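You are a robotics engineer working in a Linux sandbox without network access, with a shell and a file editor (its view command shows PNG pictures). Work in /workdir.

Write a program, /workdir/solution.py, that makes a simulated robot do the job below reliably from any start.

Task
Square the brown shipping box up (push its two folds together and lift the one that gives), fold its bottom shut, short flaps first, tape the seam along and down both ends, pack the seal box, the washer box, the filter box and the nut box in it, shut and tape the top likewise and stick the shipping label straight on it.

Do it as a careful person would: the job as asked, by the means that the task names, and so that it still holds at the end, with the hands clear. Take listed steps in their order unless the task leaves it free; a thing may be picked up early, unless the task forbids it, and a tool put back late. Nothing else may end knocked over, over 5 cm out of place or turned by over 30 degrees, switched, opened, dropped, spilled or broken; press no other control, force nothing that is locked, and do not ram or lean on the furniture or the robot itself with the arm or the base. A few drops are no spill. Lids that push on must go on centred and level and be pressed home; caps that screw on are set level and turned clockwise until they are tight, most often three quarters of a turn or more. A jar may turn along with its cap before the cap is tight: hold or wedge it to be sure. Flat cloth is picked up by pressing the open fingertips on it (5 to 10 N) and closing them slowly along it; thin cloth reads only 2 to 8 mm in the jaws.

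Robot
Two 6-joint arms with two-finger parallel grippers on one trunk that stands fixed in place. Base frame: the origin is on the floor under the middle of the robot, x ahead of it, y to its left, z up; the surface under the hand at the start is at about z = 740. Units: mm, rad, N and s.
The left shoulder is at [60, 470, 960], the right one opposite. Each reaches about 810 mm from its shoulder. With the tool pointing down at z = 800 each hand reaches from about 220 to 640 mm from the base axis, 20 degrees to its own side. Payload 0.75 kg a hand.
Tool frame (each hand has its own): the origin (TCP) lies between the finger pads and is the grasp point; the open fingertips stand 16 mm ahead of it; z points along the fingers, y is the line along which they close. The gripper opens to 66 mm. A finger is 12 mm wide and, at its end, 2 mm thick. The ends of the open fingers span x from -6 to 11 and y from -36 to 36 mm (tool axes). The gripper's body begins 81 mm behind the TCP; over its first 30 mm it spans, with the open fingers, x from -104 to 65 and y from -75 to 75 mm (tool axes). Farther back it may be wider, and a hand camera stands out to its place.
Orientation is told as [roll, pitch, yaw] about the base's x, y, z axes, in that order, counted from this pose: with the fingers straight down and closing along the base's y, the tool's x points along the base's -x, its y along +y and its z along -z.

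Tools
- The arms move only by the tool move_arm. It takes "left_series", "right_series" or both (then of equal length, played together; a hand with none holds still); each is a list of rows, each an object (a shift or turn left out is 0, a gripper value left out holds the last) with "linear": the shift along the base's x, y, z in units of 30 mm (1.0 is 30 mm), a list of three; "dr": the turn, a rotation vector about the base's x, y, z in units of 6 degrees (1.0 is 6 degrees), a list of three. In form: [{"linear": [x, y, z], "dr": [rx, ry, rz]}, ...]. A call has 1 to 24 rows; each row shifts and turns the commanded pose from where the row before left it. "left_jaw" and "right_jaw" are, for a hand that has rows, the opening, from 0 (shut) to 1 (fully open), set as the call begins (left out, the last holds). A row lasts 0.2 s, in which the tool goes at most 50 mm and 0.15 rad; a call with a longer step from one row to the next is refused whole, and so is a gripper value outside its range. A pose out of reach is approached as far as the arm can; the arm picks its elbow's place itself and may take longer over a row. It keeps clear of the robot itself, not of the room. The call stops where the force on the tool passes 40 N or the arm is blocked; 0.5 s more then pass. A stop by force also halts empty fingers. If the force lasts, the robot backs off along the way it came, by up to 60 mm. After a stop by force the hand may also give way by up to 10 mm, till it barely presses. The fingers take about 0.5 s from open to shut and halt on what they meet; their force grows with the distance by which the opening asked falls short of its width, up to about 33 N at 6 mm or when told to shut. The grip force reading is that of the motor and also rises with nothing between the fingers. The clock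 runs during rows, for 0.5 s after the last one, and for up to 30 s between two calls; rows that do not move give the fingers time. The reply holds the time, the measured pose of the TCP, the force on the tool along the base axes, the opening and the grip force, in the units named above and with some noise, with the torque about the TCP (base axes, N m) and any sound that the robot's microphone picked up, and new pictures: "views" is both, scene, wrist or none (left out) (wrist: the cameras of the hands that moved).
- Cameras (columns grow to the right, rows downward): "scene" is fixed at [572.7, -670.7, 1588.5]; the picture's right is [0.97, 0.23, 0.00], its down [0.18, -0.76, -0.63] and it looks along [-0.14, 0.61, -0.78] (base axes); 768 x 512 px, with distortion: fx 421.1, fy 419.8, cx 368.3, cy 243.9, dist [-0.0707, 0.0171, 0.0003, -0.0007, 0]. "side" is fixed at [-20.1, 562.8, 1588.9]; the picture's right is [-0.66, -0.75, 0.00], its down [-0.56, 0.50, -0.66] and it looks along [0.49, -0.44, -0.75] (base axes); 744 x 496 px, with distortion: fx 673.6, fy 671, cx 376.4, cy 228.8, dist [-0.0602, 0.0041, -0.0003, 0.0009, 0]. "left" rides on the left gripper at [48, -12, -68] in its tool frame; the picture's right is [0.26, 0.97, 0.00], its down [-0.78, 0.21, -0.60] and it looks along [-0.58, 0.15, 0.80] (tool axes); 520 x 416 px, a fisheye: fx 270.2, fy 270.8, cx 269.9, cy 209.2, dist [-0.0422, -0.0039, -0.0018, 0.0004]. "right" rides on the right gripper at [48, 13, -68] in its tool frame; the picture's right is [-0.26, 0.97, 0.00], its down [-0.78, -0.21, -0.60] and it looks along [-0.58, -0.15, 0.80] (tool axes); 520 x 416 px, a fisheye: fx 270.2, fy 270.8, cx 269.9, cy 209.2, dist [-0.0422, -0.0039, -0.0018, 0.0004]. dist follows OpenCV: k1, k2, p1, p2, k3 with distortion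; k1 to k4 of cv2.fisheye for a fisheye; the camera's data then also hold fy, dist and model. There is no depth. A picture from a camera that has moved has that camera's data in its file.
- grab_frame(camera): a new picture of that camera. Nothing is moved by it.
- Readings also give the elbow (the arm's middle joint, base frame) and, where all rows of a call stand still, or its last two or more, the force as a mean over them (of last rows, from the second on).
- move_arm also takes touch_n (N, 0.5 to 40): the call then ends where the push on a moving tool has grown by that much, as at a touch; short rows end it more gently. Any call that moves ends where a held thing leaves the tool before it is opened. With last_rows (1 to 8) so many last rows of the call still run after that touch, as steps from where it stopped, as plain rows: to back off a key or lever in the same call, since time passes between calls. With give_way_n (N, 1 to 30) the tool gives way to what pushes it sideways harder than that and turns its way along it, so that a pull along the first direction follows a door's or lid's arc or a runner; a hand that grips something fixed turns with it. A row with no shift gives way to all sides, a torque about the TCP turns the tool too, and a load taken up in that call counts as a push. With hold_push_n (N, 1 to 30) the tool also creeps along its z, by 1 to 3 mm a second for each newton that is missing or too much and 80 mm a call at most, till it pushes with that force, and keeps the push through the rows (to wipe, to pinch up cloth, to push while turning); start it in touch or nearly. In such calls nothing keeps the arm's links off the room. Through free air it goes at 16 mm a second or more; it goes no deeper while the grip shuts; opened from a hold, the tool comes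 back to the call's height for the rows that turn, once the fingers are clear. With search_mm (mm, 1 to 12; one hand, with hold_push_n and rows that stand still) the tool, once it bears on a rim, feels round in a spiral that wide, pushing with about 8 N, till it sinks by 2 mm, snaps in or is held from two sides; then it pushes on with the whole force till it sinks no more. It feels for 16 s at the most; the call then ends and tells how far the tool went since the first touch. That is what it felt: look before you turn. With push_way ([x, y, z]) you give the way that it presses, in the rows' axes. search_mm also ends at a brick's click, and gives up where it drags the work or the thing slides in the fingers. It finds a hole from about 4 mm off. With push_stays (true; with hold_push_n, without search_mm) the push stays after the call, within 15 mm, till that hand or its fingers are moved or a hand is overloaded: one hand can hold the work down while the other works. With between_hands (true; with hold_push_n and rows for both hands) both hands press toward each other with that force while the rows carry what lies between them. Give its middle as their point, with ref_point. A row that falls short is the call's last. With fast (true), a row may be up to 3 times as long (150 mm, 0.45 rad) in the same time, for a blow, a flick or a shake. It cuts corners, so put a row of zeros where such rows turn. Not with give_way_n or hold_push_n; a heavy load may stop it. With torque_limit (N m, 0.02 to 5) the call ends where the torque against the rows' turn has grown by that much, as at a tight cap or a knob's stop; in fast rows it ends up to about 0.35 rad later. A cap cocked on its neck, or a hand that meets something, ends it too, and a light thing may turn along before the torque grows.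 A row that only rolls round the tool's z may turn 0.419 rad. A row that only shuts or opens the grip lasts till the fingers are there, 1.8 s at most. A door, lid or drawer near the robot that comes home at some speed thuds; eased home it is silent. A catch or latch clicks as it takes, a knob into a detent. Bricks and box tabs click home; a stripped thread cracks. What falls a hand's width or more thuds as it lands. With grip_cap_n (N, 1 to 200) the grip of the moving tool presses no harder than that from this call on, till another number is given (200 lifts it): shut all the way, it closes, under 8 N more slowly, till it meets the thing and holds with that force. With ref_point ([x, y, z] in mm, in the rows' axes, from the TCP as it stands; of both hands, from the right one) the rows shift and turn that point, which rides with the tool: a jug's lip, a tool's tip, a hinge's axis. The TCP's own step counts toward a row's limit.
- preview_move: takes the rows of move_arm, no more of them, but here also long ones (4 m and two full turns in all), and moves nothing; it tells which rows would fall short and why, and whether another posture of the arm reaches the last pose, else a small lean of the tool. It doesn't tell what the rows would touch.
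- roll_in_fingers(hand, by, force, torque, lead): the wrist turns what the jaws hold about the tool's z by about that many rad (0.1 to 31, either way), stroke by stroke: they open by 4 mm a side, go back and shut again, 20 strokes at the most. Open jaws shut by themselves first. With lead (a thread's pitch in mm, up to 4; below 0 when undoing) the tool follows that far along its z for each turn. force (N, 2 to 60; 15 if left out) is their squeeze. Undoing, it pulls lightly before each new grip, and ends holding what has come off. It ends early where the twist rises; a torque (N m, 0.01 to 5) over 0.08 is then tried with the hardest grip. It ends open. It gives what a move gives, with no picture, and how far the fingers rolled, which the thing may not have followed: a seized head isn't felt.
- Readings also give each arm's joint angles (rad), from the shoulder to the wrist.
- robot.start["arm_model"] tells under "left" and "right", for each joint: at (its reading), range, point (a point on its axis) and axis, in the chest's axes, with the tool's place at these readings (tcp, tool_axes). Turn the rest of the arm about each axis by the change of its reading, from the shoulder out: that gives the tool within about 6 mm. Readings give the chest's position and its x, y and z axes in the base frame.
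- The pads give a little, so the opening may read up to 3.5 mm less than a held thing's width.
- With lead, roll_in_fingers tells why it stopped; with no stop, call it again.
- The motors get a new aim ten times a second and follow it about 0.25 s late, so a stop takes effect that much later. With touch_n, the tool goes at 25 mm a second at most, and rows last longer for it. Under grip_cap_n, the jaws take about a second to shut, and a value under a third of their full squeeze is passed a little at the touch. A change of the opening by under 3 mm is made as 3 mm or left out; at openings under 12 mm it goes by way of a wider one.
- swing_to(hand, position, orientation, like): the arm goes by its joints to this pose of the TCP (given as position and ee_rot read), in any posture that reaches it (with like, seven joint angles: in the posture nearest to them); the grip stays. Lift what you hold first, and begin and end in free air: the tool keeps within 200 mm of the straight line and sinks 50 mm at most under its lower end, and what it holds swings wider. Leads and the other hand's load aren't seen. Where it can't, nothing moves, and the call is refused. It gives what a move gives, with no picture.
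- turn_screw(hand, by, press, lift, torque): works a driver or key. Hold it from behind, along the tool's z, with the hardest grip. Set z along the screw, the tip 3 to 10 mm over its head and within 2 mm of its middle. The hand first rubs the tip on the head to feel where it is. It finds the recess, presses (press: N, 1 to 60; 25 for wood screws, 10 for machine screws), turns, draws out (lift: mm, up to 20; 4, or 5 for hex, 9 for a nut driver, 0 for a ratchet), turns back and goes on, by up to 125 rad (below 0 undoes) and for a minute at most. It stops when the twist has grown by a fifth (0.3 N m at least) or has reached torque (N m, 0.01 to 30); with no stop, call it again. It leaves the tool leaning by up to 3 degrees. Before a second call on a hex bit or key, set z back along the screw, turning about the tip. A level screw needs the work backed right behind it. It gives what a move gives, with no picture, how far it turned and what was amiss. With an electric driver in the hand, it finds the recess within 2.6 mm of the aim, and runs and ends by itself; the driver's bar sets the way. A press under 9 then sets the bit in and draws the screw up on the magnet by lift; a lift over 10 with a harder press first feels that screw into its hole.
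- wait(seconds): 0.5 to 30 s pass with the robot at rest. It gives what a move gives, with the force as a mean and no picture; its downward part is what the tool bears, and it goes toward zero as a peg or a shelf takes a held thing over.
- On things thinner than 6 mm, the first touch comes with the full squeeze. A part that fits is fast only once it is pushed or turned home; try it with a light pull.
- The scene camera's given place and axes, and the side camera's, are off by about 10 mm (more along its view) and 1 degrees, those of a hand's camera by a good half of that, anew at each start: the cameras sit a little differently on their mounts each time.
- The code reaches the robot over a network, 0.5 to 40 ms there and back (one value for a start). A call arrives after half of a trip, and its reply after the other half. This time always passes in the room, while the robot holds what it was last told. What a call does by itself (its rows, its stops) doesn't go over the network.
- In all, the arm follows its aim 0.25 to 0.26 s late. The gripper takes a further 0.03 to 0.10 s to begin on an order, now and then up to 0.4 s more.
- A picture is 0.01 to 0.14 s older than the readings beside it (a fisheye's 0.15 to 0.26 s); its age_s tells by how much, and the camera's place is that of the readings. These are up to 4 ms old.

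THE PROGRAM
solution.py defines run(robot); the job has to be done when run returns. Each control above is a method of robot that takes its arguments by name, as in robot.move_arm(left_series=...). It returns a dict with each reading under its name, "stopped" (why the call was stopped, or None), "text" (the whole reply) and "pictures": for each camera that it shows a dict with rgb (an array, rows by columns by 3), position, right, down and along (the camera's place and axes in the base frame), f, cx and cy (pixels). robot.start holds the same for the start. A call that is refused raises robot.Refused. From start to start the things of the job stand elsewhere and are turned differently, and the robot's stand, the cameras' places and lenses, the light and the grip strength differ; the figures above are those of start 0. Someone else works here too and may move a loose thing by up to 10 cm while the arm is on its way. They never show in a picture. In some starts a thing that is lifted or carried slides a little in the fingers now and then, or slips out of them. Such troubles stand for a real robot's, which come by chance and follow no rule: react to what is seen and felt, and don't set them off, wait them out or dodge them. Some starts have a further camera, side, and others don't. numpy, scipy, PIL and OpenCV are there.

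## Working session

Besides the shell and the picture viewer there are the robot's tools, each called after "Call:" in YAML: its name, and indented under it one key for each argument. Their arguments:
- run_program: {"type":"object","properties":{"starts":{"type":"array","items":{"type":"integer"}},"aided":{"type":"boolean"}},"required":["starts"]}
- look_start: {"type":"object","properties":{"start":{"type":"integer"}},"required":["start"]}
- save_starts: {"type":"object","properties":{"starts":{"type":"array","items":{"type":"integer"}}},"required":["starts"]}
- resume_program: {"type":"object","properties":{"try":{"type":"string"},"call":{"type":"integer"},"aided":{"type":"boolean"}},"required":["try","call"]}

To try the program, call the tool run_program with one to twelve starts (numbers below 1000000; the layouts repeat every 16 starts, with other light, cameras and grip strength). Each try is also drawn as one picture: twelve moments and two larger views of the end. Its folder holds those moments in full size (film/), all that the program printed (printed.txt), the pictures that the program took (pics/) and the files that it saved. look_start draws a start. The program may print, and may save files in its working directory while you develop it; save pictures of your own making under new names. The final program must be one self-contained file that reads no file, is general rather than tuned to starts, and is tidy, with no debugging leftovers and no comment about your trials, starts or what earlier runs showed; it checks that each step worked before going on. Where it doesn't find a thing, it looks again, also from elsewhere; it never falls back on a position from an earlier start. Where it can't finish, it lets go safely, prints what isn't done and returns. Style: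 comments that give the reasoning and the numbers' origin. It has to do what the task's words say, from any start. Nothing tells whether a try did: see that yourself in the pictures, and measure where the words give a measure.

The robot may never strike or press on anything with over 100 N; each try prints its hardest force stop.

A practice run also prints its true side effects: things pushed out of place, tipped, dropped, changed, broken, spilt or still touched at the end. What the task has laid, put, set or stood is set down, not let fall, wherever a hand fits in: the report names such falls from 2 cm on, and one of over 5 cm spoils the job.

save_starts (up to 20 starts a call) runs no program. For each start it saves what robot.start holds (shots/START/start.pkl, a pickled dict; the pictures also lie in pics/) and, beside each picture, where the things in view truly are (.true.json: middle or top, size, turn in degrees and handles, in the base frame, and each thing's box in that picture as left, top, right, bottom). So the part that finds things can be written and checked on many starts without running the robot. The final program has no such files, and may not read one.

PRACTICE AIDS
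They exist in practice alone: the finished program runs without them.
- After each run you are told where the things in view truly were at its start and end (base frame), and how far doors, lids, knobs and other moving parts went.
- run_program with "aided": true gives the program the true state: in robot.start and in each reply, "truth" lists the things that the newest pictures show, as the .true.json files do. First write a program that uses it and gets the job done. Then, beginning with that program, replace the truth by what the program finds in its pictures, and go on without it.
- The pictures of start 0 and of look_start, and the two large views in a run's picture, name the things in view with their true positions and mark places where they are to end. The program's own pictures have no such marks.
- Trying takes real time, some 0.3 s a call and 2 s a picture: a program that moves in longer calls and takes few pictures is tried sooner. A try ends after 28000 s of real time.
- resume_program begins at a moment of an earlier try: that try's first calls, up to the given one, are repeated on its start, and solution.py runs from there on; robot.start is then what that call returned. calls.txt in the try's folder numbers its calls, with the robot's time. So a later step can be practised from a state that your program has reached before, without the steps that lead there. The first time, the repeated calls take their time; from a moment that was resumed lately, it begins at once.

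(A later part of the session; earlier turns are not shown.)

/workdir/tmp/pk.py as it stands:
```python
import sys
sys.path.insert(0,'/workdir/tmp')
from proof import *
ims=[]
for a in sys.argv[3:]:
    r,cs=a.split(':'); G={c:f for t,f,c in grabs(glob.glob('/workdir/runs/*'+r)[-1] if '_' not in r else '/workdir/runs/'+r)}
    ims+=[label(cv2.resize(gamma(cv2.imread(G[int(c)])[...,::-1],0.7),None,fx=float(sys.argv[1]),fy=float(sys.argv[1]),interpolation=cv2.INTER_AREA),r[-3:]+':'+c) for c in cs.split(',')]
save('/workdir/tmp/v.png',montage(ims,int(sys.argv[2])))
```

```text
Done after 294 s: fold the bottom shut.
Done after 422 s: tape the bottom.
Done after 493 s: turn the box over.
Done after 681 s: pack the four small boxes.
Done after 805 s: fold the top shut.
Done after 932 s: tape the top.
Done after 1050 s: stick the label on.

start 550: the program ran to its end; ended at 1124 s after 826 calls; force stops 0; side effects: none; picture: runs/112_start550/film.png
truly, at the start (base frame, mm): brown shipping box middle [422.0, 221.0, 742.0], turned -107.0 degrees; seal box middle [540.0, 552.0, 764.0], turned -175.0 degrees; brown shipping box inside top [379.0, 234.0, 818.0], turned -107.0 degrees; washer box middle [544.0, 452.0, 766.0], turned 180.0 degrees; filter box middle [410.0, 546.0, 763.0], turned -178.0 degrees; nut box middle [415.0, 446.0, 765.0], turned -174.0 degrees; shipping label middle [475.0, -368.0, 821.0], turned -90.0 degrees; brown shipping box back bottom flap middle [292.0, 104.0, 751.0], turned to 0.0 degrees (shut 90.0, open 0.0); brown shipping box back wall middle [377.0, 78.0, 751.0], turned to 178.0 degrees (shut 90.0, open 0.0); brown shipping box back top flap middle [462.0, 52.0, 751.0], turned to 0.0 degrees (shut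 90.0, open 0.0); brown shipping box front bottom flap middle [337.0, 247.0, 742.0], turned to 0.0 degrees (shut 90.0, open 0.0); brown shipping box left bottom flap middle [351.0, 280.0, 748.0], turned to 0.0 degrees (shut 90.0, open 0.0); brown shipping box left wall middle [432.0, 255.0, 748.0], turned to 2.0 degrees (shut 90.0, open 0.0); order board middle [482.0, 500.0, 743.0], turned 93.0 degrees; brown shipping box front top flap middle [506.0, 195.0, 742.0], turned to 0.0 degrees (shut 90.0, open 0.0); brown shipping box left top flap middle [513.0, 229.0, 748.0], turned to 0.0 degrees (shut 90.0, open 0.0)
truly, at the end (base frame, mm): brown shipping box middle [364.0, -29.0, 792.0], turned 151.0 degrees; seal box middle [402.0, 4.0, 764.0], turned 61.0 degrees; brown shipping box inside top [402.0, 38.0, 748.0], turned 151.0 degrees; washer box middle [420.0, 75.0, 767.0], turned 154.0 degrees; filter box middle [348.0, 26.0, 765.0], turned 60.0 degrees; nut box middle [392.0, 12.0, 800.0], turned 62.0 degrees; shipping label middle [387.0, 15.0, 845.0], turned -117.0 degrees; label feeder middle [501.0, -368.0, 783.0], turned -90.0 degrees; tape gun board middle [440.0, -303.0, 743.0], turned -90.0 degrees; red tape gun middle [434.0, -236.0, 775.0], turned 2.0 degrees; order board middle [482.0, 500.0, 743.0], turned 93.0 degrees; brown shipping box right top flap middle [336.0, 76.0, 839.0], turned to 90.0 degrees (shut 90.0, open 0.0); brown shipping box back top flap middle [417.0, 74.0, 843.0], turned to 90.1 degrees (shut 90.0, open 0.0); brown shipping box right wall middle [303.0, 94.0, 792.0], turned to 88.5 degrees (shut 90.0, open 0.0); brown shipping box back wall middle [436.0, 107.0, 792.0], turned to 91.6 degrees (shut 90.0, open 0.0)
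truly, parts that move: brown shipping box back bottom flap turns from 90 (shut) to 0 (open) degrees: 0 at the start, -2.7 to 90.3 on the way, 90 at the end; brown shipping box back wall turns from 90 (shut) to 0 (open) degrees: 178 at the start, 45 to 178 on the way, 91.6 at the end; brown shipping box back top flap turns from 90 (shut) to 0 (open) degrees: 0 at the start, -90.1 to 90.3 on the way, 90.1 at the end; brown shipping box front bottom flap turns from 90 (shut) to 0 (open) degrees: 0 at the start, -3 to 90.3 on the way, 90 at the end; brown shipping box left bottom flap turns from 90 (shut) to 0 (open) degrees: 0 at the start, -1.2 to 149.1 on the way, 89.7 at the end; brown shipping box left wall turns from 90 (shut) to 0 (open) degrees: 2 at the start, 2 to 99.1 on the way, 88.5 at the end; brown shipping box front top flap turns from 90 (shut) to 0 (open) degrees: 0 at the start, -89 to 90.4 on the way, 90.3 at the end; brown shipping box left top flap turns from 90 (shut) to 0 (open) degrees: 0 at the start, 0 to 153.2 on the way, 91.8 at the end
Done after 30 s: find the box and the tape gun.
Done after 162 s: square the box up.
Done after 191 s: stand it bottom up.
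Done after 301 s: fold the bottom shut.
Done after 424 s: tape the bottom.
Done after 495 s: turn the box over.
Snag: the washer box is not in the fingers.
Snag: stopped in row 5 (left hand): the held thing left the tool; the commanded pose is now the measured one.
Done after 752 s: pack the four small boxes.
Done after 872 s: fold the top shut.
Done after 1001 s: tape the top.
Done after 1120 s: stick the label on.

start 553: the program ran to its end; ended at 1043 s after 758 calls; force stops 0; side effects: none; picture: runs/112_start553/film.png
truly, at the start (base frame, mm): seal box middle [622.0, 387.0, 764.0], turned -154.0 degrees; brown shipping box inside top [403.0, 19.0, 818.0], turned -81.0 degrees; washer box middle [663.0, 296.0, 766.0], turned -159.0 degrees; filter box middle [504.0, 334.0, 763.0], turned -157.0 degrees; nut box middle [545.0, 243.0, 765.0], turned -153.0 degrees; shipping label middle [488.0, -503.0, 821.0], turned -93.0 degrees; brown shipping box back bottom flap middle [382.0, -136.0, 751.0], turned to 0.0 degrees (shut 90.0, open 0.0); brown shipping box right bottom flap middle [392.0, -170.0, 744.0], turned to -0.0 degrees (shut 90.0, open 0.0); brown shipping box front bottom flap middle [359.0, 12.0, 742.0], turned to 0.0 degrees (shut 90.0, open 0.0); brown shipping box back wall middle [470.0, -122.0, 751.0], turned to 178.0 degrees (shut 90.0, open 0.0); brown shipping box left bottom flap middle [357.0, 48.0, 748.0], turned to 0.0 degrees (shut 90.0, open 0.0); brown shipping box right wall middle [476.0, -157.0, 744.0], turned to 2.0 degrees (shut 90.0, open 0.0); brown shipping box left wall middle [441.0, 61.0, 748.0], turned to 2.0 degrees (shut 90.0, open 0.0); wiping cloth middle [474.0, 640.0, 766.0],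 its own corners [[574.0, 605.0, 742.0], [475.0, 635.0, 741.0], [346.0, 711.0, 741.0], [471.0, 601.0, 781.0]], 17% lying open; brown shipping box back top flap middle [558.0, -108.0, 751.0], turned to 0.0 degrees (shut 90.0, open 0.0); brown shipping box front top flap middle [534.0, 40.0, 742.0], turned to 0.0 degrees (shut 90.0, open 0.0)
truly, at the end (base frame, mm): brown shipping box middle [374.0, -88.0, 792.0], turned 150.0 degrees; seal box middle [416.0, -64.0, 764.0], turned 61.0 degrees; brown shipping box inside top [413.0, -22.0, 748.0], turned 150.0 degrees; washer box middle [430.0, 15.0, 767.0], turned 150.0 degrees; filter box middle [363.0, -30.0, 765.0], turned 59.0 degrees; nut box middle [403.0, -47.0, 799.0], turned 61.0 degrees; shipping label middle [395.0, -42.0, 845.0], turned -118.0 degrees; red tape gun middle [455.0, -365.0, 775.0], turned -1.0 degrees; tape gun board middle [456.0, -436.0, 743.0], turned -93.0 degrees; label feeder middle [514.0, -504.0, 783.0], turned -93.0 degrees; brown shipping box front top flap middle [393.0, -55.0, 843.0], turned to 90.3 degrees (shut 90.0, open 0.0); wiping cloth middle [474.0, 640.0, 766.0], its own corners [[574.0, 605.0, 742.0], [475.0, 635.0, 741.0], [346.0, 711.0, 741.0], [471.0, 601.0, 781.0]], 17% lying open
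truly, parts that move: brown shipping box back bottom flap turns from 90 (shut) to 0 (open) degrees: 0 at the start, -2.8 to 90.3 on the way, 90 at the end; brown shipping box right bottom flap turns from 90 (shut) to 0 (open) degrees: -0 at the start, -0 to 149.5 on the way, 89.7 at the end; brown shipping box front bottom flap turns from 90 (shut) to 0 (open) degrees: 0 at the start, -3.3 to 90.3 on the way, 90 at the end; brown shipping box back wall turns from 90 (shut) to 0 (open) degrees: 178 at the start, 45 to 178 on the way, 91.5 at the end; brown shipping box left bottom flap turns from 90 (shut) to 0 (open) degrees: 0 at the start, 0 to 149.4 on the way, 89.7 at the end; brown shipping box right wall turns from 90 (shut) to 0 (open) degrees: 2 at the start, 2 to 135 on the way, 88.5 at the end; brown shipping box left wall turns from 90 (shut) to 0 (open) degrees: 2 at the start, 2 to 135 on the way, 88.5 at the end; brown shipping box back top flap turns from 90 (shut) to 0 (open) degrees: 0 at the start, -90 to 90.3 on the way, 90.1 at the end
Done after 30 s: find the box and the tape gun.
Done after 157 s: square the box up.
Done after 184 s: stand it bottom up.
Done after 277 s: fold the bottom shut.
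Done after 401 s: tape the bottom.
Done after 471 s: turn the box over.
Done after 673 s: pack the four small boxes.
Done after 798 s: fold the top shut.
Done after 920 s: tape the top.
Done after 1037 s: stick the label on.

start 559: the program ran to its end; ended at 1234 s after 899 calls; force stops 0; side effects: none; picture: runs/112_start559/film.png
truly, at the start (base frame, mm): seal box middle [621.0, 311.0, 764.0], turned -173.0 degrees; brown shipping box inside top [446.0, -22.0, 818.0], turned -106.0 degrees; washer box middle [629.0, 211.0, 766.0], turned -178.0 degrees; filter box middle [491.0, 300.0, 763.0], turned -176.0 degrees; nut box middle [499.0, 201.0, 765.0], turned -172.0 degrees; shipping label middle [487.0, -560.0, 821.0], turned -93.0 degrees; brown shipping box back bottom flap middle [363.0, -154.0, 751.0], turned to 0.0 degrees (shut 90.0, open 0.0); brown shipping box right bottom flap middle [357.0, -189.0, 744.0], turned to -0.0 degrees (shut 90.0, open 0.0); brown shipping box front bottom flap middle [404.0, -10.0, 742.0], turned to 0.0 degrees (shut 90.0, open 0.0); brown shipping box left bottom flap middle [417.0, 23.0, 748.0], turned to 0.0 degrees (shut 90.0, open 0.0); brown shipping box back wall middle [448.0, -178.0, 751.0], turned to 178.0 degrees (shut 90.0, open 0.0); brown shipping box right wall middle [439.0, -212.0, 744.0], turned to 2.0 degrees (shut 90.0, open 0.0); brown shipping box left wall middle [499.0, 0.0, 748.0], turned to 2.0 degrees (shut 90.0, open 0.0); order board middle [565.0, 256.0, 743.0], turned 95.0 degrees; brown shipping box back top flap middle [534.0, -202.0, 751.0], turned to 0.0 degrees (shut 90.0, open 0.0); brown shipping box right top flap middle [520.0, -235.0, 744.0],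 turned to -0.0 degrees (shut 90.0, open 0.0)
truly, at the end (base frame, mm): brown shipping box middle [374.0, -62.0, 792.0], turned 151.0 degrees; seal box middle [416.0, -36.0, 764.0], turned 61.0 degrees; brown shipping box inside top [412.0, 5.0, 748.0], turned 151.0 degrees; washer box middle [428.0, 43.0, 767.0], turned 154.0 degrees; filter box middle [360.0, -2.0, 764.0], turned 59.0 degrees; nut box middle [398.0, -16.0, 804.0], turned 62.0 degrees; shipping label middle [399.0, -23.0, 845.0], turned -117.0 degrees; red tape gun middle [453.0, -423.0, 775.0], turned -3.0 degrees; tape gun board middle [455.0, -493.0, 743.0], turned -93.0 degrees; label feeder middle [513.0, -561.0, 783.0], turned -93.0 degrees; wiping cloth middle [474.0, 590.0, 766.0], its own corners [[574.0, 555.0, 742.0], [475.0, 585.0, 741.0], [346.0, 661.0, 741.0], [471.0, 551.0, 781.0]], 17% lying open; brown shipping box right top flap middle [346.0, 42.0, 839.0], turned to 90.0 degrees (shut 90.0, open 0.0)
truly, parts that move: brown shipping box back bottom flap turns from 90 (shut) to 0 (open) degrees: 0 at the start, -3.2 to 90.3 on the way, 90 at the end; brown shipping box right bottom flap turns from 90 (shut) to 0 (open) degrees: -0 at the start, -0 to 149.9 on the way, 89.7 at the end; brown shipping box front bottom flap turns from 90 (shut) to 0 (open) degrees: 0 at the start, -4.2 to 90.3 on the way, 90 at the end; brown shipping box left bottom flap turns from 90 (shut) to 0 (open) degrees: 0 at the start, -0.4 to 148.6 on the way, 89.7 at the end; brown shipping box back wall turns from 90 (shut) to 0 (open) degrees: 178 at the start, 45 to 178 on the way, 91.5 at the end; brown shipping box right wall turns from 90 (shut) to 0 (open) degrees: 2 at the start, 2 to 135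 on the way, 88.5 at the end; brown shipping box left wall turns from 90 (shut) to 0 (open) degrees: 2 at the start, 2 to 131.4 on the way, 88.5 at the end; brown shipping box back top flap turns from 90 (shut) to 0 (open) degrees: 0 at the start, -88.5 to 90.3 on the way, 90.1 at the end
Done after 29 s: find the box and the tape gun.
Done after 320 s: square the box up.
Done after 348 s: stand it bottom up.
Done after 460 s: fold the bottom shut.
Done after 592 s: tape the bottom.
Done after 662 s: turn the box over.
Done after 856 s: pack the four small boxes.
Done after 980 s: fold the top shut.
Done after 1112 s: tape the top.
Done after 1229 s: stick the label on.

start 552: the program ran to its end; ended at 1027 s after 737 calls; force stops 0; side effects: none; picture: runs/112_start552/film.png
truly, at the start (base frame, mm): brown shipping box middle [499.0, 9.0, 742.0], turned -95.0 degrees; seal box middle [633.0, 361.0, 764.0], turned 133.0 degrees; brown shipping box inside top [455.0, 13.0, 818.0], turned -95.0 degrees; washer box middle [557.0, 296.0, 766.0], turned 128.0 degrees; filter box middle [548.0, 460.0, 763.0], turned 130.0 degrees; nut box middle [472.0, 395.0, 765.0], turned 134.0 degrees; shipping label middle [543.0, -457.0, 821.0], turned -87.0 degrees; brown shipping box back bottom flap middle [398.0, -133.0, 751.0], turned to 0.0 degrees (shut 90.0, open 0.0); brown shipping box front bottom flap middle [411.0, 16.0, 742.0], turned to 0.0 degrees (shut 90.0, open 0.0); brown shipping box left bottom flap middle [417.0, 51.0, 748.0], turned to 0.0 degrees (shut 90.0, open 0.0); brown shipping box right bottom flap middle [399.0, -169.0, 744.0], turned to -0.0 degrees (shut 90.0, open 0.0); brown shipping box back wall middle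 [487.0, -140.0, 751.0], turned to 178.0 degrees (shut 90.0, open 0.0); brown shipping box left wall middle [502.0, 44.0, 748.0], turned to 2.0 degrees (shut 90.0, open 0.0); brown shipping box right wall middle [484.0, -176.0, 744.0], turned to 2.0 degrees (shut 90.0, open 0.0); brown shipping box back top flap middle [575.0, -148.0, 751.0], turned to 0.0 degrees (shut 90.0, open 0.0); brown shipping box front top flap middle [588.0, 2.0, 742.0], turned to 0.0 degrees (shut 90.0, open 0.0)
truly, at the end (base frame, mm): brown shipping box middle [390.0, -103.0, 792.0], turned 152.0 degrees; seal box middle [432.0, -71.0, 764.0], turned 63.0 degrees; brown shipping box inside top [426.0, -35.0, 748.0], turned 152.0 degrees; washer box middle [440.0, 5.0, 765.0], turned 154.0 degrees; filter box middle [378.0, -39.0, 765.0], turned 61.0 degrees; nut box middle [418.0, -61.0, 800.0], turned 63.0 degrees; shipping label middle [414.0, -59.0, 845.0], turned -116.0 degrees; red tape gun middle [498.0, -324.0, 775.0], turned 3.0 degrees; tape gun board middle [505.0, -394.0, 743.0], turned -87.0 degrees; label feeder middle [569.0, -455.0, 783.0], turned -87.0 degrees; brown shipping box front top flap middle [408.0, -69.0, 843.0], turned to 90.3 degrees (shut 90.0, open 0.0); order board middle [556.0, 375.0, 743.0], turned 41.0 degrees
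truly, parts that move: brown shipping box back bottom flap turns from 90 (shut) to 0 (open) degrees: 0 at the start, -3.1 to 90.3 on the way, 90 at the end; brown shipping box front bottom flap turns from 90 (shut) to 0 (open) degrees: 0 at the start, -3.5 to 90.3 on the way, 90 at the end; brown shipping box left bottom flap turns from 90 (shut) to 0 (open) degrees: 0 at the start, -0.5 to 148.3 on the way, 89.7 at the end; brown shipping box right bottom flap turns from 90 (shut) to 0 (open) degrees: -0 at the start, -0 to 149.8 on the way, 89.7 at the end; brown shipping box back wall turns from 90 (shut) to 0 (open) degrees: 178 at the start, 45 to 178 on the way, 91.6 at the end; brown shipping box left wall turns from 90 (shut) to 0 (open) degrees: 2 at the start, 2 to 97.5 on the way, 88.4 at the end; brown shipping box right wall turns from 90 (shut) to 0 (open) degrees: 2 at the start, 2 to 135 on the way, 88.4 at the end; brown shipping box back top flap turns from 90 (shut) to 0 (open) degrees: 0 at the start, -89.8 to 90.3 on the way, 90.1 at the end
Done after 29 s: find the box and the tape gun.
Done after 154 s: square the box up.
Done after 180 s: stand it bottom up.
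Done after 289 s: fold the bottom shut.
Done after 415 s: tape the bottom.
Done after 484 s: turn the box over.
Done after 665 s: pack the four small boxes.
Done after 788 s: fold the top shut.
Done after 912 s: tape the top.
Stopped: the label does not lie flat and straight on the box. Not done: stick the label on.

start 544: the program ran to its end; ended at 1039 s after 759 calls; force stops 0; side effects: none; picture: runs/112_start544/film.png
truly, at the start (base frame, mm): brown shipping box middle [438.0, 69.0, 742.0], turned -101.0 degrees; seal box middle [442.0, 400.0, 764.0], turned -44.0 degrees; brown shipping box inside top [394.0, 78.0, 818.0], turned -101.0 degrees; washer box middle [513.0, 470.0, 766.0], turned -49.0 degrees; filter box middle [533.0, 307.0, 763.0], turned -47.0 degrees; nut box middle [604.0, 377.0, 765.0], turned -43.0 degrees; shipping label middle [439.0, -465.0, 821.0], turned -94.0 degrees; brown shipping box back bottom flap middle [321.0, -60.0, 751.0], turned to 0.0 degrees (shut 90.0, open 0.0); brown shipping box back wall middle [408.0, -78.0, 751.0], turned to 178.0 degrees (shut 90.0, open 0.0); brown shipping box back top flap middle [495.0, -96.0, 751.0], turned to 0.0 degrees (shut 90.0, open 0.0); brown shipping box front bottom flap middle [351.0, 87.0, 742.0], turned to 0.0 degrees (shut 90.0, open 0.0); brown shipping box left bottom flap middle [362.0, 120.0, 748.0], turned to 0.0 degrees (shut 90.0, open 0.0); brown shipping box left wall middle [445.0, 103.0, 748.0], turned to 2.0 degrees (shut 90.0, open 0.0); brown shipping box front top flap middle [525.0, 51.0, 742.0], turned to 0.0 degrees (shut 90.0, open 0.0); brown shipping box left top flap middle [528.0, 87.0, 748.0], turned to 0.0 degrees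 (shut 90.0, open 0.0); red tape gun middle [410.0, -327.0, 775.0], turned -4.0 degrees
truly, at the end (base frame, mm): brown shipping box middle [366.0, -58.0, 792.0], turned 152.0 degrees; seal box middle [407.0, -26.0, 764.0], turned -121.0 degrees; brown shipping box inside top [402.0, 10.0, 748.0], turned 152.0 degrees; washer box middle [420.0, 45.0, 767.0], turned -28.0 degrees; filter box middle [353.0, 3.0, 765.0], turned -119.0 degrees; nut box middle [393.0, -16.0, 800.0], turned -117.0 degrees; shipping label middle [382.0, -14.0, 845.0], turned -116.0 degrees; red tape gun middle [418.0, -328.0, 775.0], turned -5.0 degrees; label feeder middle [465.0, -467.0, 783.0], turned -94.0 degrees; tape gun board middle [409.0, -397.0, 743.0], turned -94.0 degrees; order board middle [520.0, 392.0, 743.0], turned -136.0 degrees; brown shipping box right top flap middle [336.0, 46.0, 839.0], turned to 90.0 degrees (shut 90.0, open 0.0)
truly, parts that move: brown shipping box back bottom flap turns from 90 (shut) to 0 (open) degrees: 0 at the start, -2.4 to 90.3 on the way, 90 at the end; brown shipping box back wall turns from 90 (shut) to 0 (open) degrees: 178 at the start, 45 to 178 on the way, 91.5 at the end; brown shipping box back top flap turns from 90 (shut) to 0 (open) degrees: 0 at the start, -88.2 to 90.3 on the way, 90.1 at the end; brown shipping box front bottom flap turns from 90 (shut) to 0 (open) degrees: 0 at the start, -2.3 to 90.3 on the way, 90 at the end; brown shipping box left bottom flap turns from 90 (shut) to 0 (open) degrees: 0 at the start, -0.1 to 149.1 on the way, 89.7 at the end; brown shipping box left wall turns from 90 (shut) to 0 (open) degrees: 2 at the start, 2 to 97.4 on the way, 88.5 at the end; brown shipping box front top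 flap turns from 90 (shut) to 0 (open) degrees: 0 at the start, -91.1 to 90.3 on the way, 90.3 at the end; brown shipping box left top flap turns from 90 (shut) to 0 (open) degrees: 0 at the start, 0 to 152.4 on the way, 91.3 at the end
Done after 29 s: find the box and the tape gun.
Done after 159 s: square the box up.
Done after 186 s: stand it bottom up.
Done after 297 s: fold the bottom shut.
Done after 420 s: tape the bottom.
Done after 491 s: turn the box over.
Done after 672 s: pack the four small boxes.
Done after 796 s: fold the top shut.
Done after 917 s: tape the top.
Done after 1034 s: stick the label on.

start 558: the program ran to its end; ended at 1074 s after 764 calls; force stops 0; side effects: none; picture: runs/112_start558/film.png
truly, at the start (base frame, mm): brown shipping box middle [410.0, 100.0, 742.0], turned -90.0 degrees; seal box middle [412.0, 472.0, 764.0], turned -116.0 degrees; brown shipping box inside top [365.0, 100.0, 818.0], turned -90.0 degrees; washer box middle [500.0, 424.0, 766.0], turned -121.0 degrees; filter box middle [351.0, 357.0, 763.0], turned -119.0 degrees; nut box middle [439.0, 310.0, 765.0], turned -115.0 degrees; shipping label middle [450.0, -400.0, 821.0], turned -90.0 degrees; brown shipping box back bottom flap middle [321.0, -50.0, 751.0], turned to 0.0 degrees (shut 90.0, open 0.0); brown shipping box back wall middle [410.0, -50.0, 751.0], turned to 178.0 degrees (shut 90.0, open 0.0); brown shipping box right bottom flap middle [325.0, -85.0, 744.0], turned to -0.0 degrees (shut 90.0, open 0.0); brown shipping box front bottom flap middle [321.0, 100.0, 742.0], turned to 0.0 degrees (shut 90.0, open 0.0); brown shipping box right wall middle [410.0, -85.0, 744.0], turned to 2.0 degrees (shut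 90.0, open 0.0); brown shipping box left bottom flap middle [325.0, 135.0, 748.0], turned to 0.0 degrees (shut 90.0, open 0.0); brown shipping box left wall middle [410.0, 135.0, 748.0], turned to 2.0 degrees (shut 90.0, open 0.0); brown shipping box back top flap middle [499.0, -50.0, 751.0], turned to 0.0 degrees (shut 90.0, open 0.0); order board middle [428.0, 395.0, 743.0], turned 152.0 degrees
truly, at the end (base frame, mm): brown shipping box middle [377.0, -57.0, 792.0], turned 149.0 degrees; seal box middle [420.0, -35.0, 764.0], turned 61.0 degrees; brown shipping box inside top [416.0, 8.0, 748.0], turned 149.0 degrees; washer box middle [432.0, 45.0, 767.0], turned 150.0 degrees; filter box middle [366.0, -1.0, 764.0], turned 62.0 degrees; nut box middle [404.0, -15.0, 800.0], turned 61.0 degrees; shipping label middle [397.0, -12.0, 845.0], turned -119.0 degrees; label feeder middle [476.0, -400.0, 783.0], turned -90.0 degrees; red tape gun middle [411.0, -268.0, 775.0], turned 1.0 degrees; tape gun board middle [415.0, -335.0, 743.0], turned -90.0 degrees; order board middle [435.0, 430.0, 743.0], turned 157.0 degrees; brown shipping box right top flap middle [351.0, 49.0, 839.0], turned to 90.0 degrees (shut 90.0, open 0.0)
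truly, parts that move: brown shipping box back bottom flap turns from 90 (shut) to 0 (open) degrees: 0 at the start, -2.8 to 90.3 on the way, 90 at the end; brown shipping box back wall turns from 90 (shut) to 0 (open) degrees: 178 at the start, 45 to 178 on the way, 92.5 at the end; brown shipping box right bottom flap turns from 90 (shut) to 0 (open) degrees: -0 at the start, -0 to 150.4 on the way, 89.7 at the end; brown shipping box front bottom flap turns from 90 (shut) to 0 (open) degrees: 0 at the start, -3.7 to 90.3 on the way, 90 at the end; brown shipping box right wall turns from 90 (shut) to 0 (open) degrees: 2 at the start, 2 to 135 on the way, 87.5 at the end; brown shipping box left bottom flap turns from 90 (shut) to 0 (open) degrees: 0 at the start, -0.6 to 148.7 on the way, 89.7 at the end; brown shipping box left wall turns from 90 (shut) to 0 (open) degrees: 2 at the start, 2 to 99.4 on the way, 87.5 at the end; brown shipping box back top flap turns from 90 (shut) to 0 (open) degrees: 0 at the start, -89.3 to 90.3 on the way, 90.1 at the end
Done after 29 s: find the box and the tape gun.
Done after 152 s: square the box up.
Done after 180 s: stand it bottom up.
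Done after 275 s: fold the bottom shut.
Done after 399 s: tape the bottom.
Done after 470 s: turn the box over.
Snag: stopped in row 4 (left hand): the held thing left the tool; the commanded pose is now the measured one.
Done after 706 s: pack the four small boxes.
Done after 827 s: fold the top shut.
Done after 952 s: tape the top.
Done after 1070 s: stick the label on.
```

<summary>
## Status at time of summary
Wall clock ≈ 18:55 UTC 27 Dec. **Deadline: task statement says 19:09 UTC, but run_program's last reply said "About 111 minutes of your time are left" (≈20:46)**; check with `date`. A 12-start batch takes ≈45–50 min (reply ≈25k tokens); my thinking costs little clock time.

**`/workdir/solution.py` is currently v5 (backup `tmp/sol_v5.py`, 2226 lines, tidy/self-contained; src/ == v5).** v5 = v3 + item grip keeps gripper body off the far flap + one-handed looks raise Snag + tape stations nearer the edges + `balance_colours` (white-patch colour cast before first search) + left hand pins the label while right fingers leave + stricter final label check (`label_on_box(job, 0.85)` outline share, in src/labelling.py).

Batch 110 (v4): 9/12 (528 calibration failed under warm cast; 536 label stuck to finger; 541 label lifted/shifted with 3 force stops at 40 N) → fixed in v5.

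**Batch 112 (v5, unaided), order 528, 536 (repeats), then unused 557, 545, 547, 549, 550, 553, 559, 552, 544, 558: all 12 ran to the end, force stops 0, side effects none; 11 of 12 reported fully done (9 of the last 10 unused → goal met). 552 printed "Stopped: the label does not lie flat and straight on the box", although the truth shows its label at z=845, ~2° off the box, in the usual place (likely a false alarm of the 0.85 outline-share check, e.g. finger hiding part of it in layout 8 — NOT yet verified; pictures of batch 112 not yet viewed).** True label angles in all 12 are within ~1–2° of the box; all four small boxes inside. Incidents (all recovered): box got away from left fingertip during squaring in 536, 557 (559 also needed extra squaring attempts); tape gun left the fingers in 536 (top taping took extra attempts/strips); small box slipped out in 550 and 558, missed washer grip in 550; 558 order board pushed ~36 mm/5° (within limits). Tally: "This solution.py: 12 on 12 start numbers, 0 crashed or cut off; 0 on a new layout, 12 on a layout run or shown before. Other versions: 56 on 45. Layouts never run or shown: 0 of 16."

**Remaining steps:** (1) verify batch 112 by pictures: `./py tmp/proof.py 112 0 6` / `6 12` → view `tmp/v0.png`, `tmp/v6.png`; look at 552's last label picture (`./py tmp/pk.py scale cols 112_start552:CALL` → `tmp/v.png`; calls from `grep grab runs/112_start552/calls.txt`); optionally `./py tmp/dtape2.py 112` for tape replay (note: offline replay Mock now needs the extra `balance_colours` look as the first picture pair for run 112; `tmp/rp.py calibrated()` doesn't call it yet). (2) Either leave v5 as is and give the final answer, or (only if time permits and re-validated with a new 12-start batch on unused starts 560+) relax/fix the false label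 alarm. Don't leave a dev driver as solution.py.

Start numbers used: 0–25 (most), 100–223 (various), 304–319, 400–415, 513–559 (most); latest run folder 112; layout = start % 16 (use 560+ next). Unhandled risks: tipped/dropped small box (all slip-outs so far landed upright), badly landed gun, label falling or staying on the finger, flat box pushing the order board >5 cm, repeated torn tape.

```bash
cd /workdir && cmp solution.py tmp/sol_v5.py && echo same && cat tmp/proof.py && ./py tmp/proof.py 112 0 6 && ./py tmp/proof.py 112 6 12; grep grab runs/112_start552/calls.txt | tail -8; tail -20 runs/112_start552/printed.txt
```

```text
same
import sys,glob,re,os,json
sys.path.insert(0,'/workdir')
from dev2 import *
from tools import *
def grabs(run):
    G=[]
    for f in sorted(glob.glob(run+'/pics/*.png'),key=lambda f:int(os.path.basename(f).split('_')[0])): G.append((int(os.path.basename(f).split('_')[0]),f))
    T={int(l.split()[0]):float(l.split()[1]) for l in open(run+'/calls.txt') if l[0].isdigit()}
    G=[g for g in G if g[0]>0]; calls=[int(l.split()[0]) for l in open(run+'/calls.txt') if 'grab_frame' in l]
    assert len(calls)==len(G),(len(calls),len(G))
    return [(T[c],f,c) for c,(_,f) in zip(calls,G)]
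def done(run): return {m.group(2):float(m.group(1)) for m in re.finditer(r'Done after (\d+) s: (.*)\.',open(run+'/printed.txt').read())}
if __name__=='__main__':
    runs=sorted(glob.glob('/workdir/runs/%s_*'%sys.argv[1]))[int(sys.argv[2]):int(sys.argv[3])]; ims=[]
    for run in runs:
        G,D=grabs(run),done(run); sel=[]
        for k,n in (('tape the bottom',2),('pack the four small boxes',2),('tape the top',2),('stick the label on',1)):
            g=[f for t,f,c in G if t<=D.get(k,1e9)+0.6][-n:]; sel+=g[:1] if k[0]=='p' else g
        for f in sel: ims.append(label(cv2.resize(gamma(cv2.imread(f)[...,::-1],0.75)[0:320,70:450],None,fx=0.72,fy=0.72,interpolation=cv2.INTER_AREA),run[-3:]))
    save('/workdir/tmp/v%s.png'%sys.argv[2],montage(ims,6))
664 926.7 s grab_frame
674 947.0 s grab_frame
693 976.2 s grab_frame
694 976.3 s grab_frame
697 979.1 s grab_frame
730 1019.1 s grab_frame
731 1019.2 s grab_frame
734 1022.0 s grab_frame
Done after 29 s: find the box and the tape gun.
Done after 154 s: square the box up.
Done after 180 s: stand it bottom up.
Done after 289 s: fold the bottom shut.
Done after 415 s: tape the bottom.
Done after 484 s: turn the box over.
Done after 665 s: pack the four small boxes.
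Done after 788 s: fold the top shut.
Done after 912 s: tape the top.
Stopped: the label does not lie flat and straight on the box. Not done: stick the label on.
```

```bash
cd /workdir && cat src/labelling.py
```

```text
from packing import *

# ---- Labelling ----

# The label's axes: origin in its middle, x along it and away from the end that overhangs the feeder.
# One finger goes under that end's right corner and one over it.
LABEL_GRIP = tip_pose(vec(-46, -26, 0), turn(Y, 22) @ hand_axes(55, 0, 90), (2, 0, 11))
# The label goes on the near flap, where the hand reaches it and its 76 mm are still wholly on the top.
LABEL_Y = -33.0


def push_out(job):
    """The hand that lays the label reaches back over the robot's platform unless the box stands 395 mm out."""
    rig, top = job.rig, job.box.top
    way = (400 - top.p[0]) / top.R[0, 1]
    if way > 12:
        top = top @ Pose(-ALONG * X)
        rig.travel(right=(top @ back_stop(25)).shifted(70 * Z), jaws={'right': 60})
        rig.reach(right=top @ back_stop(15))
        rig.move(right=top @ back_stop(-way), step=8)
        rig.move(right=(top @ back_stop(25 - way)).shifted(70 * Z))
        job.box.top = job.box.top @ Pose(way * Y)
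    see_box(job)


def take_label(job):
    """The feeder is sought beside the gun's mat."""
    rig, centre = job.rig, job.gun @ vec(-100, -85, 0)
    centre[2] = FEEDER
    label = sight(rig, ['right'], centre, lambda views: fit_label(views[0], centre, 160, range(-40, 41, 8)),
                  'the label', 230, 88).pose
    grip = (label @ LABEL_GRIP).shifted(4 * Z)
    ready = grip @ Pose(-45 * Z)
    rig.travel(right=ready.shifted(90 * Z), jaws={'right': 30})
    rig.reach(right=ready)
    view, = rig.look('right')
    again = Sighting(view, view.white(), LABEL_HALF, 1, label, 1)
    rig.seen('the label', None, again)
    if again.quality < 0.7 or apart(again.pose, label)[0] > 9:
        raise Snag('the label is not where it was')
    rig.reach(right=grip, step=10)
    rig.move(jaws={'right': 0}, rest=4, grip_cap_n=200)
    rig.move(right=[grip.shifted(45 * Z), grip.shifted(vec(-20, 0, 130))], step=12)


def hanging_label(held):
    """The label as six strips that droop like a beam. Values: shift and turn of the held end, slope of the free one."""
    def shape(v):
        slope = 22 + (v[:, 6:] - 22) * (1 - (1 - np.arange(6) / 5) ** 3)
        R = turns(Y, slope.ravel()).reshape(-1, 6, 3, 3)
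        along = R[..., 0] * LABEL_HALF[0] / 3
        return placed(Slabs(np.cumsum(along, 1) - along / 2, R, [LABEL_HALF / [6, 1, 1]] * 6), held, v)
    return shape


def label_askew(rig):
    """The label sags and turns between the pads. Returns the angle by which its free end hangs to the side."""
    views = rig.look('left')
    held = rig.pose('right') @ LABEL_GRIP.inv() @ Pose([-LABEL_HALF[0], 0, 4])
    fit = locate(views, [views[0].white()], hanging_label(held), [[0, 0, 0, -6, 0, yaw, 42] for yaw in (0, 12, -12)],
                 [6, 6, 3, 5, 4, 10, 10], [15, 15, 0, 0, 0, 25, 0], enough=0.7, spacing=4)
    rig.seen('the label held', views, fit)
    if fit.found < 25:
        raise Snag('the label is not between the fingers')
    first, *_, last = held.inv() @ hanging_label(held)(fit.x[None]).p[0]
    return np.degrees(np.arcsin((last - first)[1] / (LABEL_HALF[0] * 5 / 3)))


def lay_label(job):
    """The free end touches first; the hand then comes down and back, so that the label lies out flat. The glue holds
    better on the finger than on board that it has only touched, so the left hand presses the free end on meanwhile."""
    rig, top = job.rig, job.box.top @ Pose(LABEL_Y * Y)
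    # With the tips 44 mm apart the label cannot turn under them, and the gripper stays 4 cm clear of the right one.
    pin = top @ touching(30 * X, Z, hand_axes(-40, 60), 44)

    def at(x, z, y=0):
        return top @ Pose([x, y, z]) @ LABEL_GRIP

    # The wrist has to roll over on the way, which tips the hand down; the label must stay above the feeder meanwhile.
    first, last = (rig.solve('right', pose) for pose in (rig.aim['right'], at(14, 105)))
    way = [forward('right', first + (last - first) * s)[0] for s in (0.15, 0.3, 0.5, 0.7, 0.85)]
    rig.travel(right=[Pose([*pose.p[:2], FEEDER + 195], pose.R) for pose in way] + [at(14, 105)],
               left=vantage('left', top @ vec(0, 0, 70), 230, -40, 88))
    rig.reach(right=at(14, 105))
    askew = label_askew(rig)
    rig.note('askew', askew)
    rig.packed(top)
    top = top @ Pose().turned(turn(Z, -askew), vec(*LABEL_GRIP.p[:2], 0))
    rig.reach(right=at(14, 80))
    rig.reach(right=at(13, 50), step=6)
    rig.reach(right=at(2, 20), step=6)
    rig.travel(left=pin.shifted(60 * Z), jaws={'left': 44})
    rig.reach(left=pin.shifted(14 * Z), step=12)
    rig.move(left=rig.loaded('left', pin, (-6 * Z, TIP)), step=6, rest=3)
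    rig.note('pinned')
    rig.move(jaws={'right': 12}, rest=3)
    rig.move(right=at(-3, 25, -30), step=6)
    rig.move(right=at(2, 80, -90), step=12)
    rig.move(left=pin.shifted(30 * Z), step=8)


def label_on_box(job, share):
    """The label's pose, if it lies on the box's top and so large a share of its outline shows where it should."""
    rig, top = job.rig, see_box(job).top
    rig.travel(left=vantage('left', top.p, 280, -40, 92))
    seen = fit_label(rig.look('left')[0], top.p, 70, azimuth_of(top.R[:, 0]) + np.arange(-40, 41, 8))
    rig.seen('the label', None, seen)
    rig.packed(top)
    found = seen.quality > 0.7 and seen.share > share
    return level([*seen.pose.p[:2], top.p[2]], azimuth_of(seen.pose.R[:, 0])) if found else None


def press_label(job, label):
    """Dabs the label down from its middle outward; wiping could shift it before the glue holds."""
    rig, R = job.rig, hand_axes(90, 66)
    park(rig, 'left')
    rig.travel(right=label @ touching(40 * Z, Z, R, 20), jaws={'right': 20})
    for x in (0, 40, -40):
        for y in (0, 27, -27):
            dab = label @ touching(vec(x, y, 0), Z, R, 20)
            rig.move(right=dab.shifted(14 * Z), step=15)
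            with suppress(Snag):
                rig.move(right=rig.loaded('right', dab, (-5 * Z, TIP)), step=8)
            rig.note('dab', (label.inv() @ (rig.pose('right') @ TIP))[2], rig.force('right')[2])
            rig.move(right=dab.shifted(14 * Z), step=15)


def stick_label(job):
    for _ in range(4):
        try:
            push_out(job)
            take_label(job)
            lay_label(job)
        except Snag:
            withdraw(job.rig, job.box.top.p[2] + 115)
        label = label_on_box(job, 0.5)
        if label:
            break
    else:
        raise Trouble('the label could not be laid on the box')
    press_label(job, label)
    label = label_on_box(job, 0.85)
    if not label or apart(label, job.box.top)[1] > 7:
        raise Trouble('the label does not lie flat and straight on the box')
```

View /workdir/tmp/v0.png

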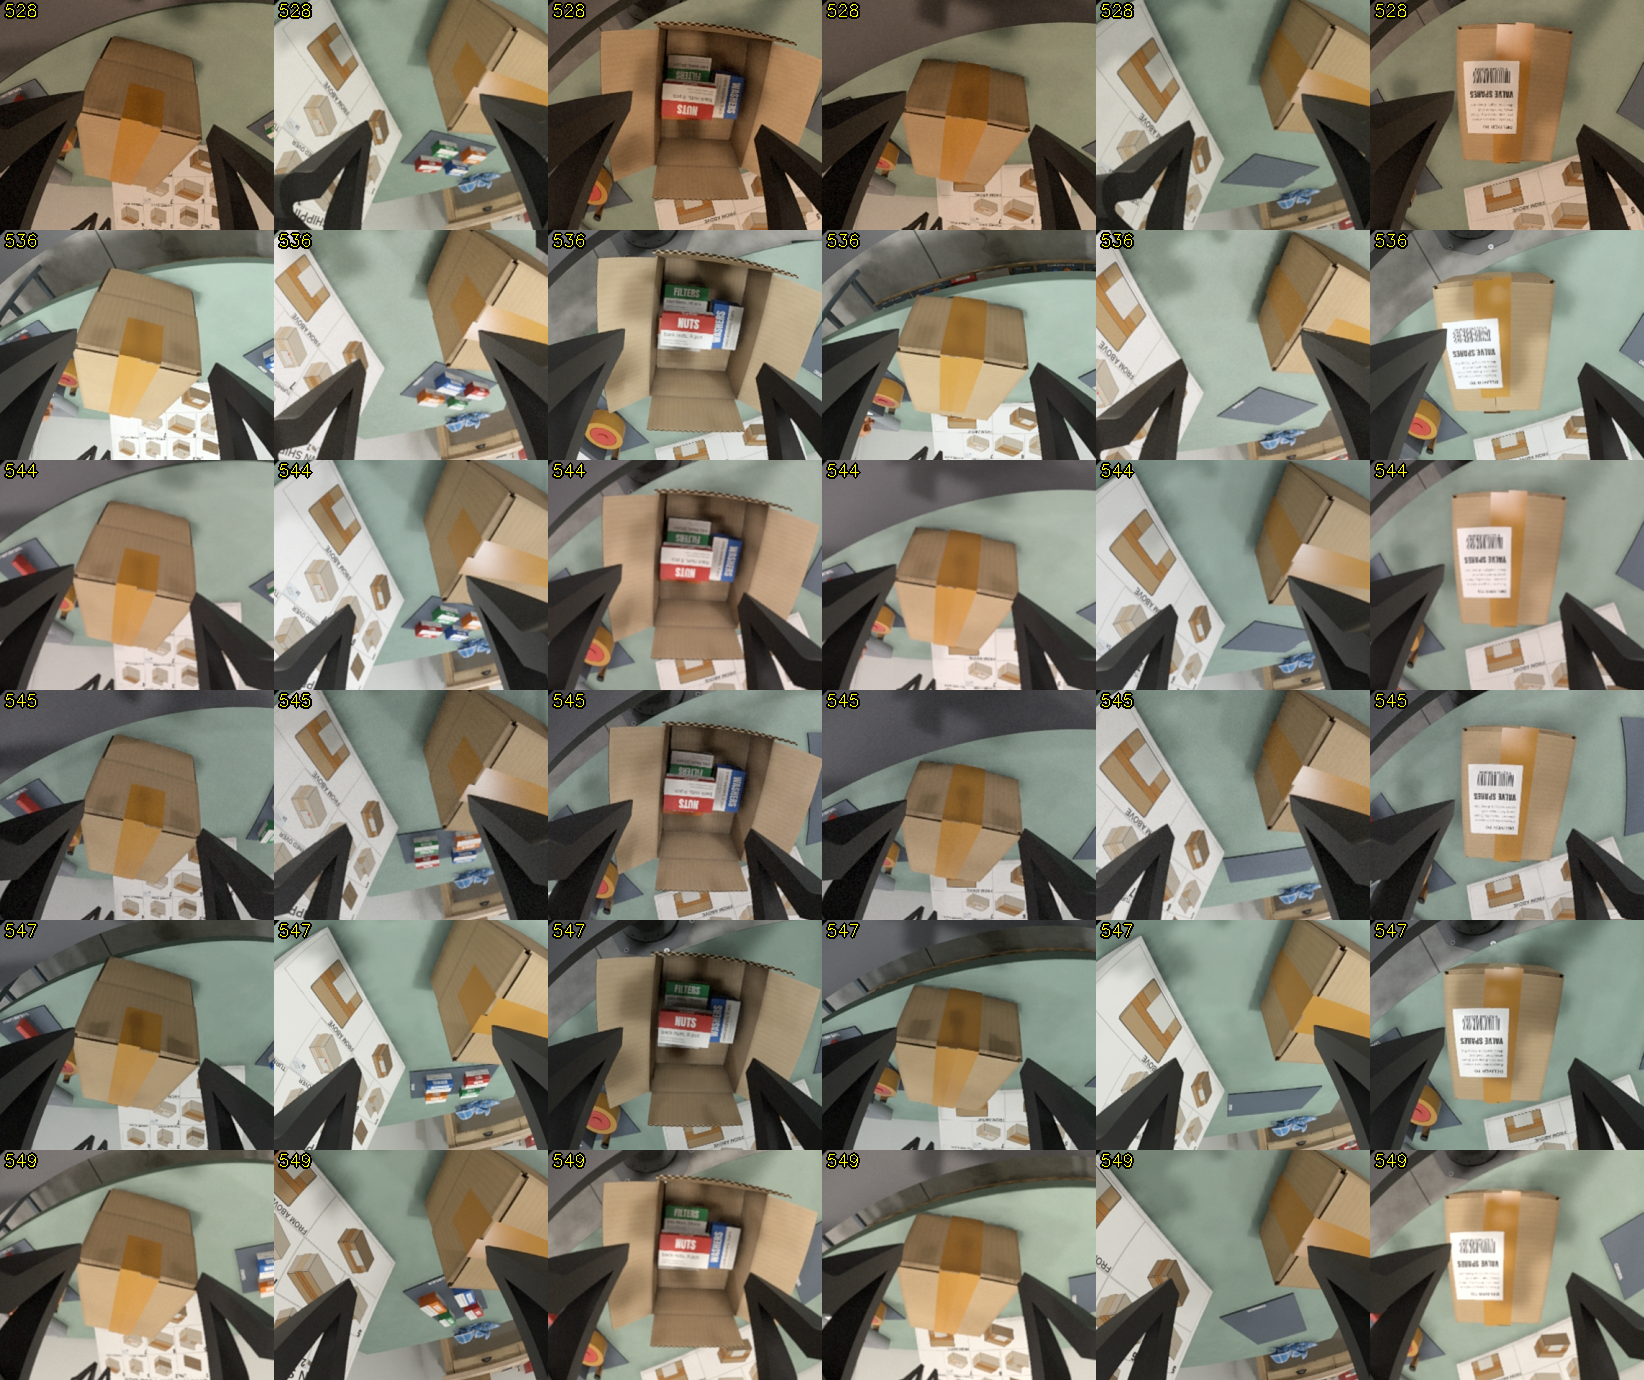

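View /workdir/tmp/v6.png

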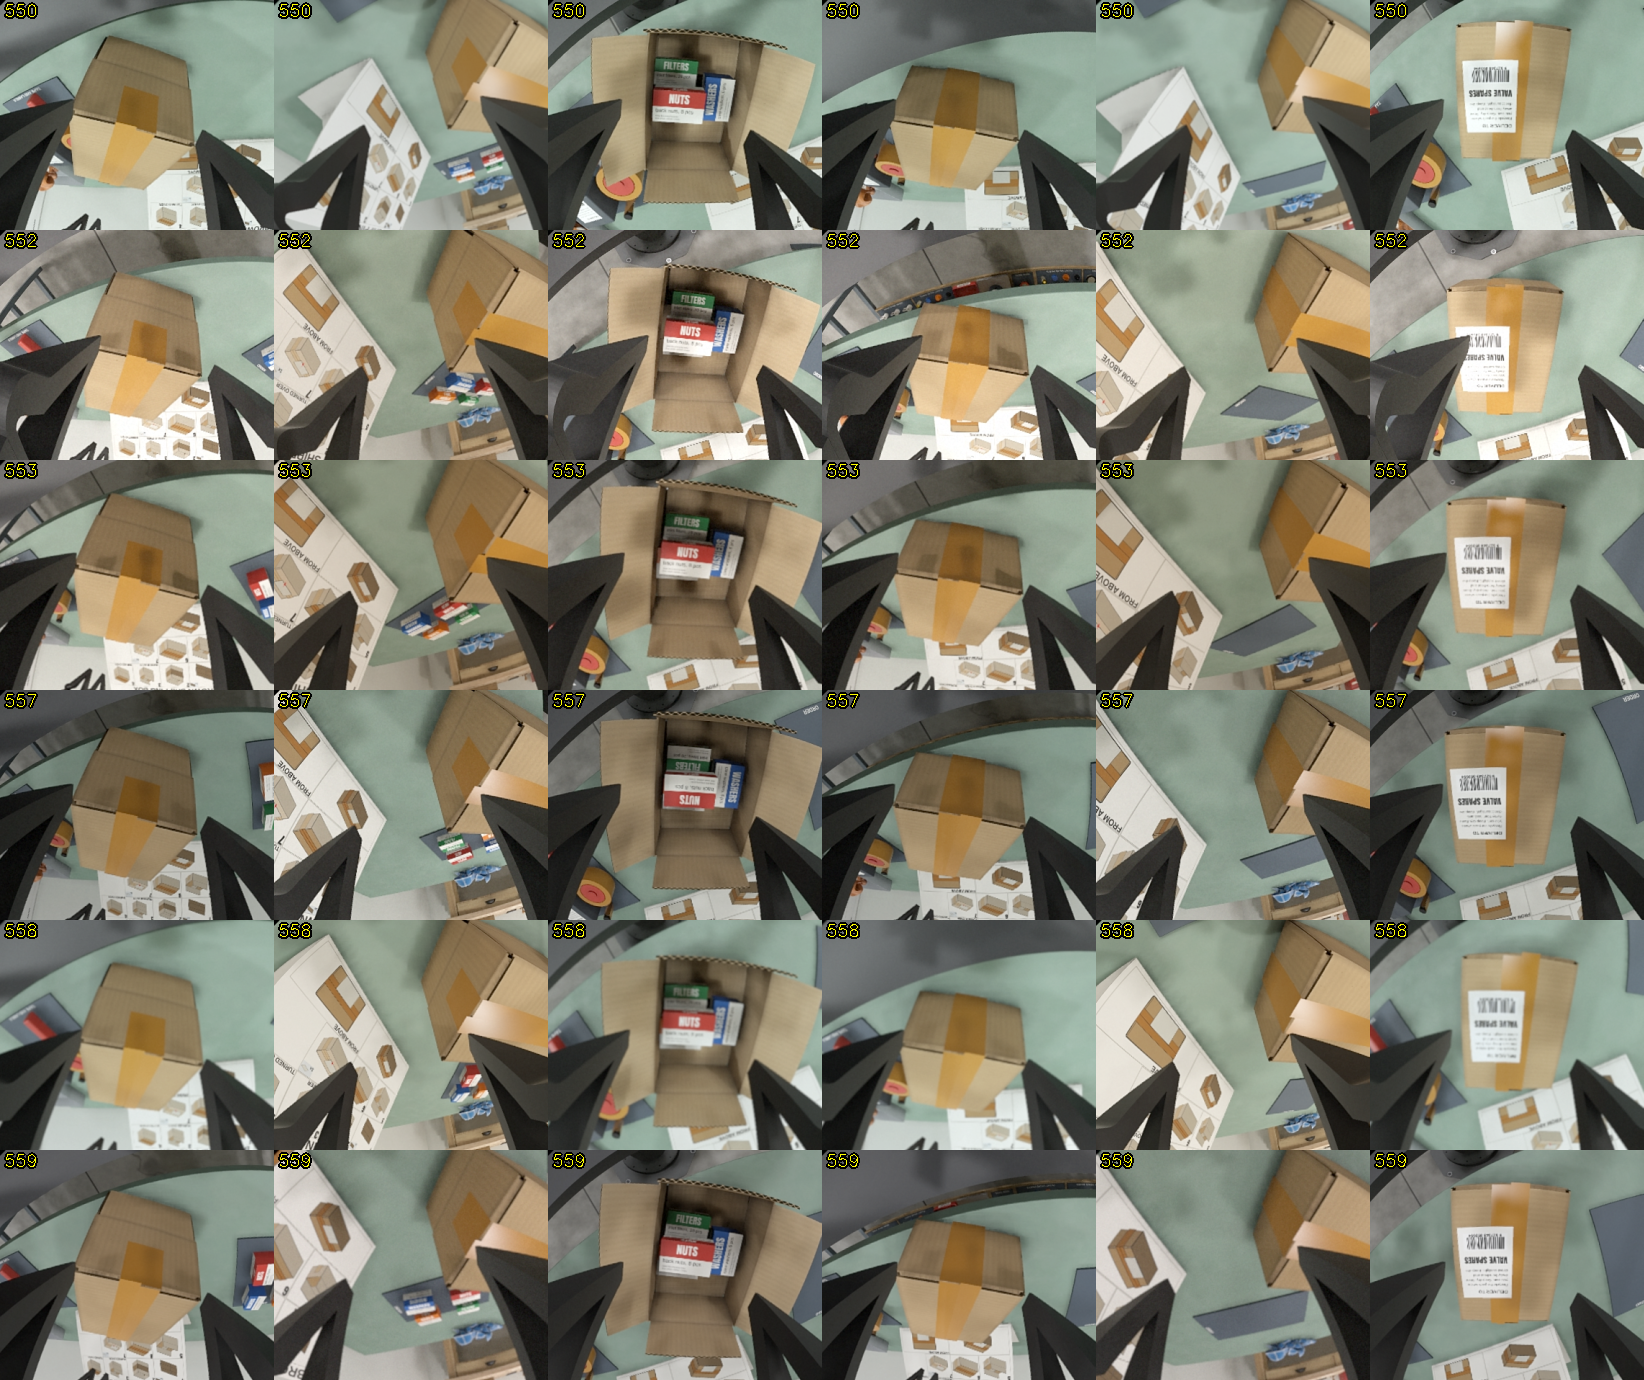

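```bash
cd /workdir && ./py tmp/pk.py 1 2 112_start552:697 112_start552:734; ls -d runs/112_*; ls runs/112_start552 runs/112_start552/film
```

```text
runs/112_start528
runs/112_start536
runs/112_start544
runs/112_start545
runs/112_start547
runs/112_start549
runs/112_start550
runs/112_start552
runs/112_start553
runs/112_start557
runs/112_start558
runs/112_start559
runs/112_start552:
calls.txt
film
film.png
pics
printed.txt
solution.py

runs/112_start552/film:
00_0s.png
01_41s.png
02_73s.png
03_137s.png
04_192s.png
05_267s.png
06_329s.png
07_458s.png
08_630s.png
09_776s.png
10_907s.png
11_1027s.png
```

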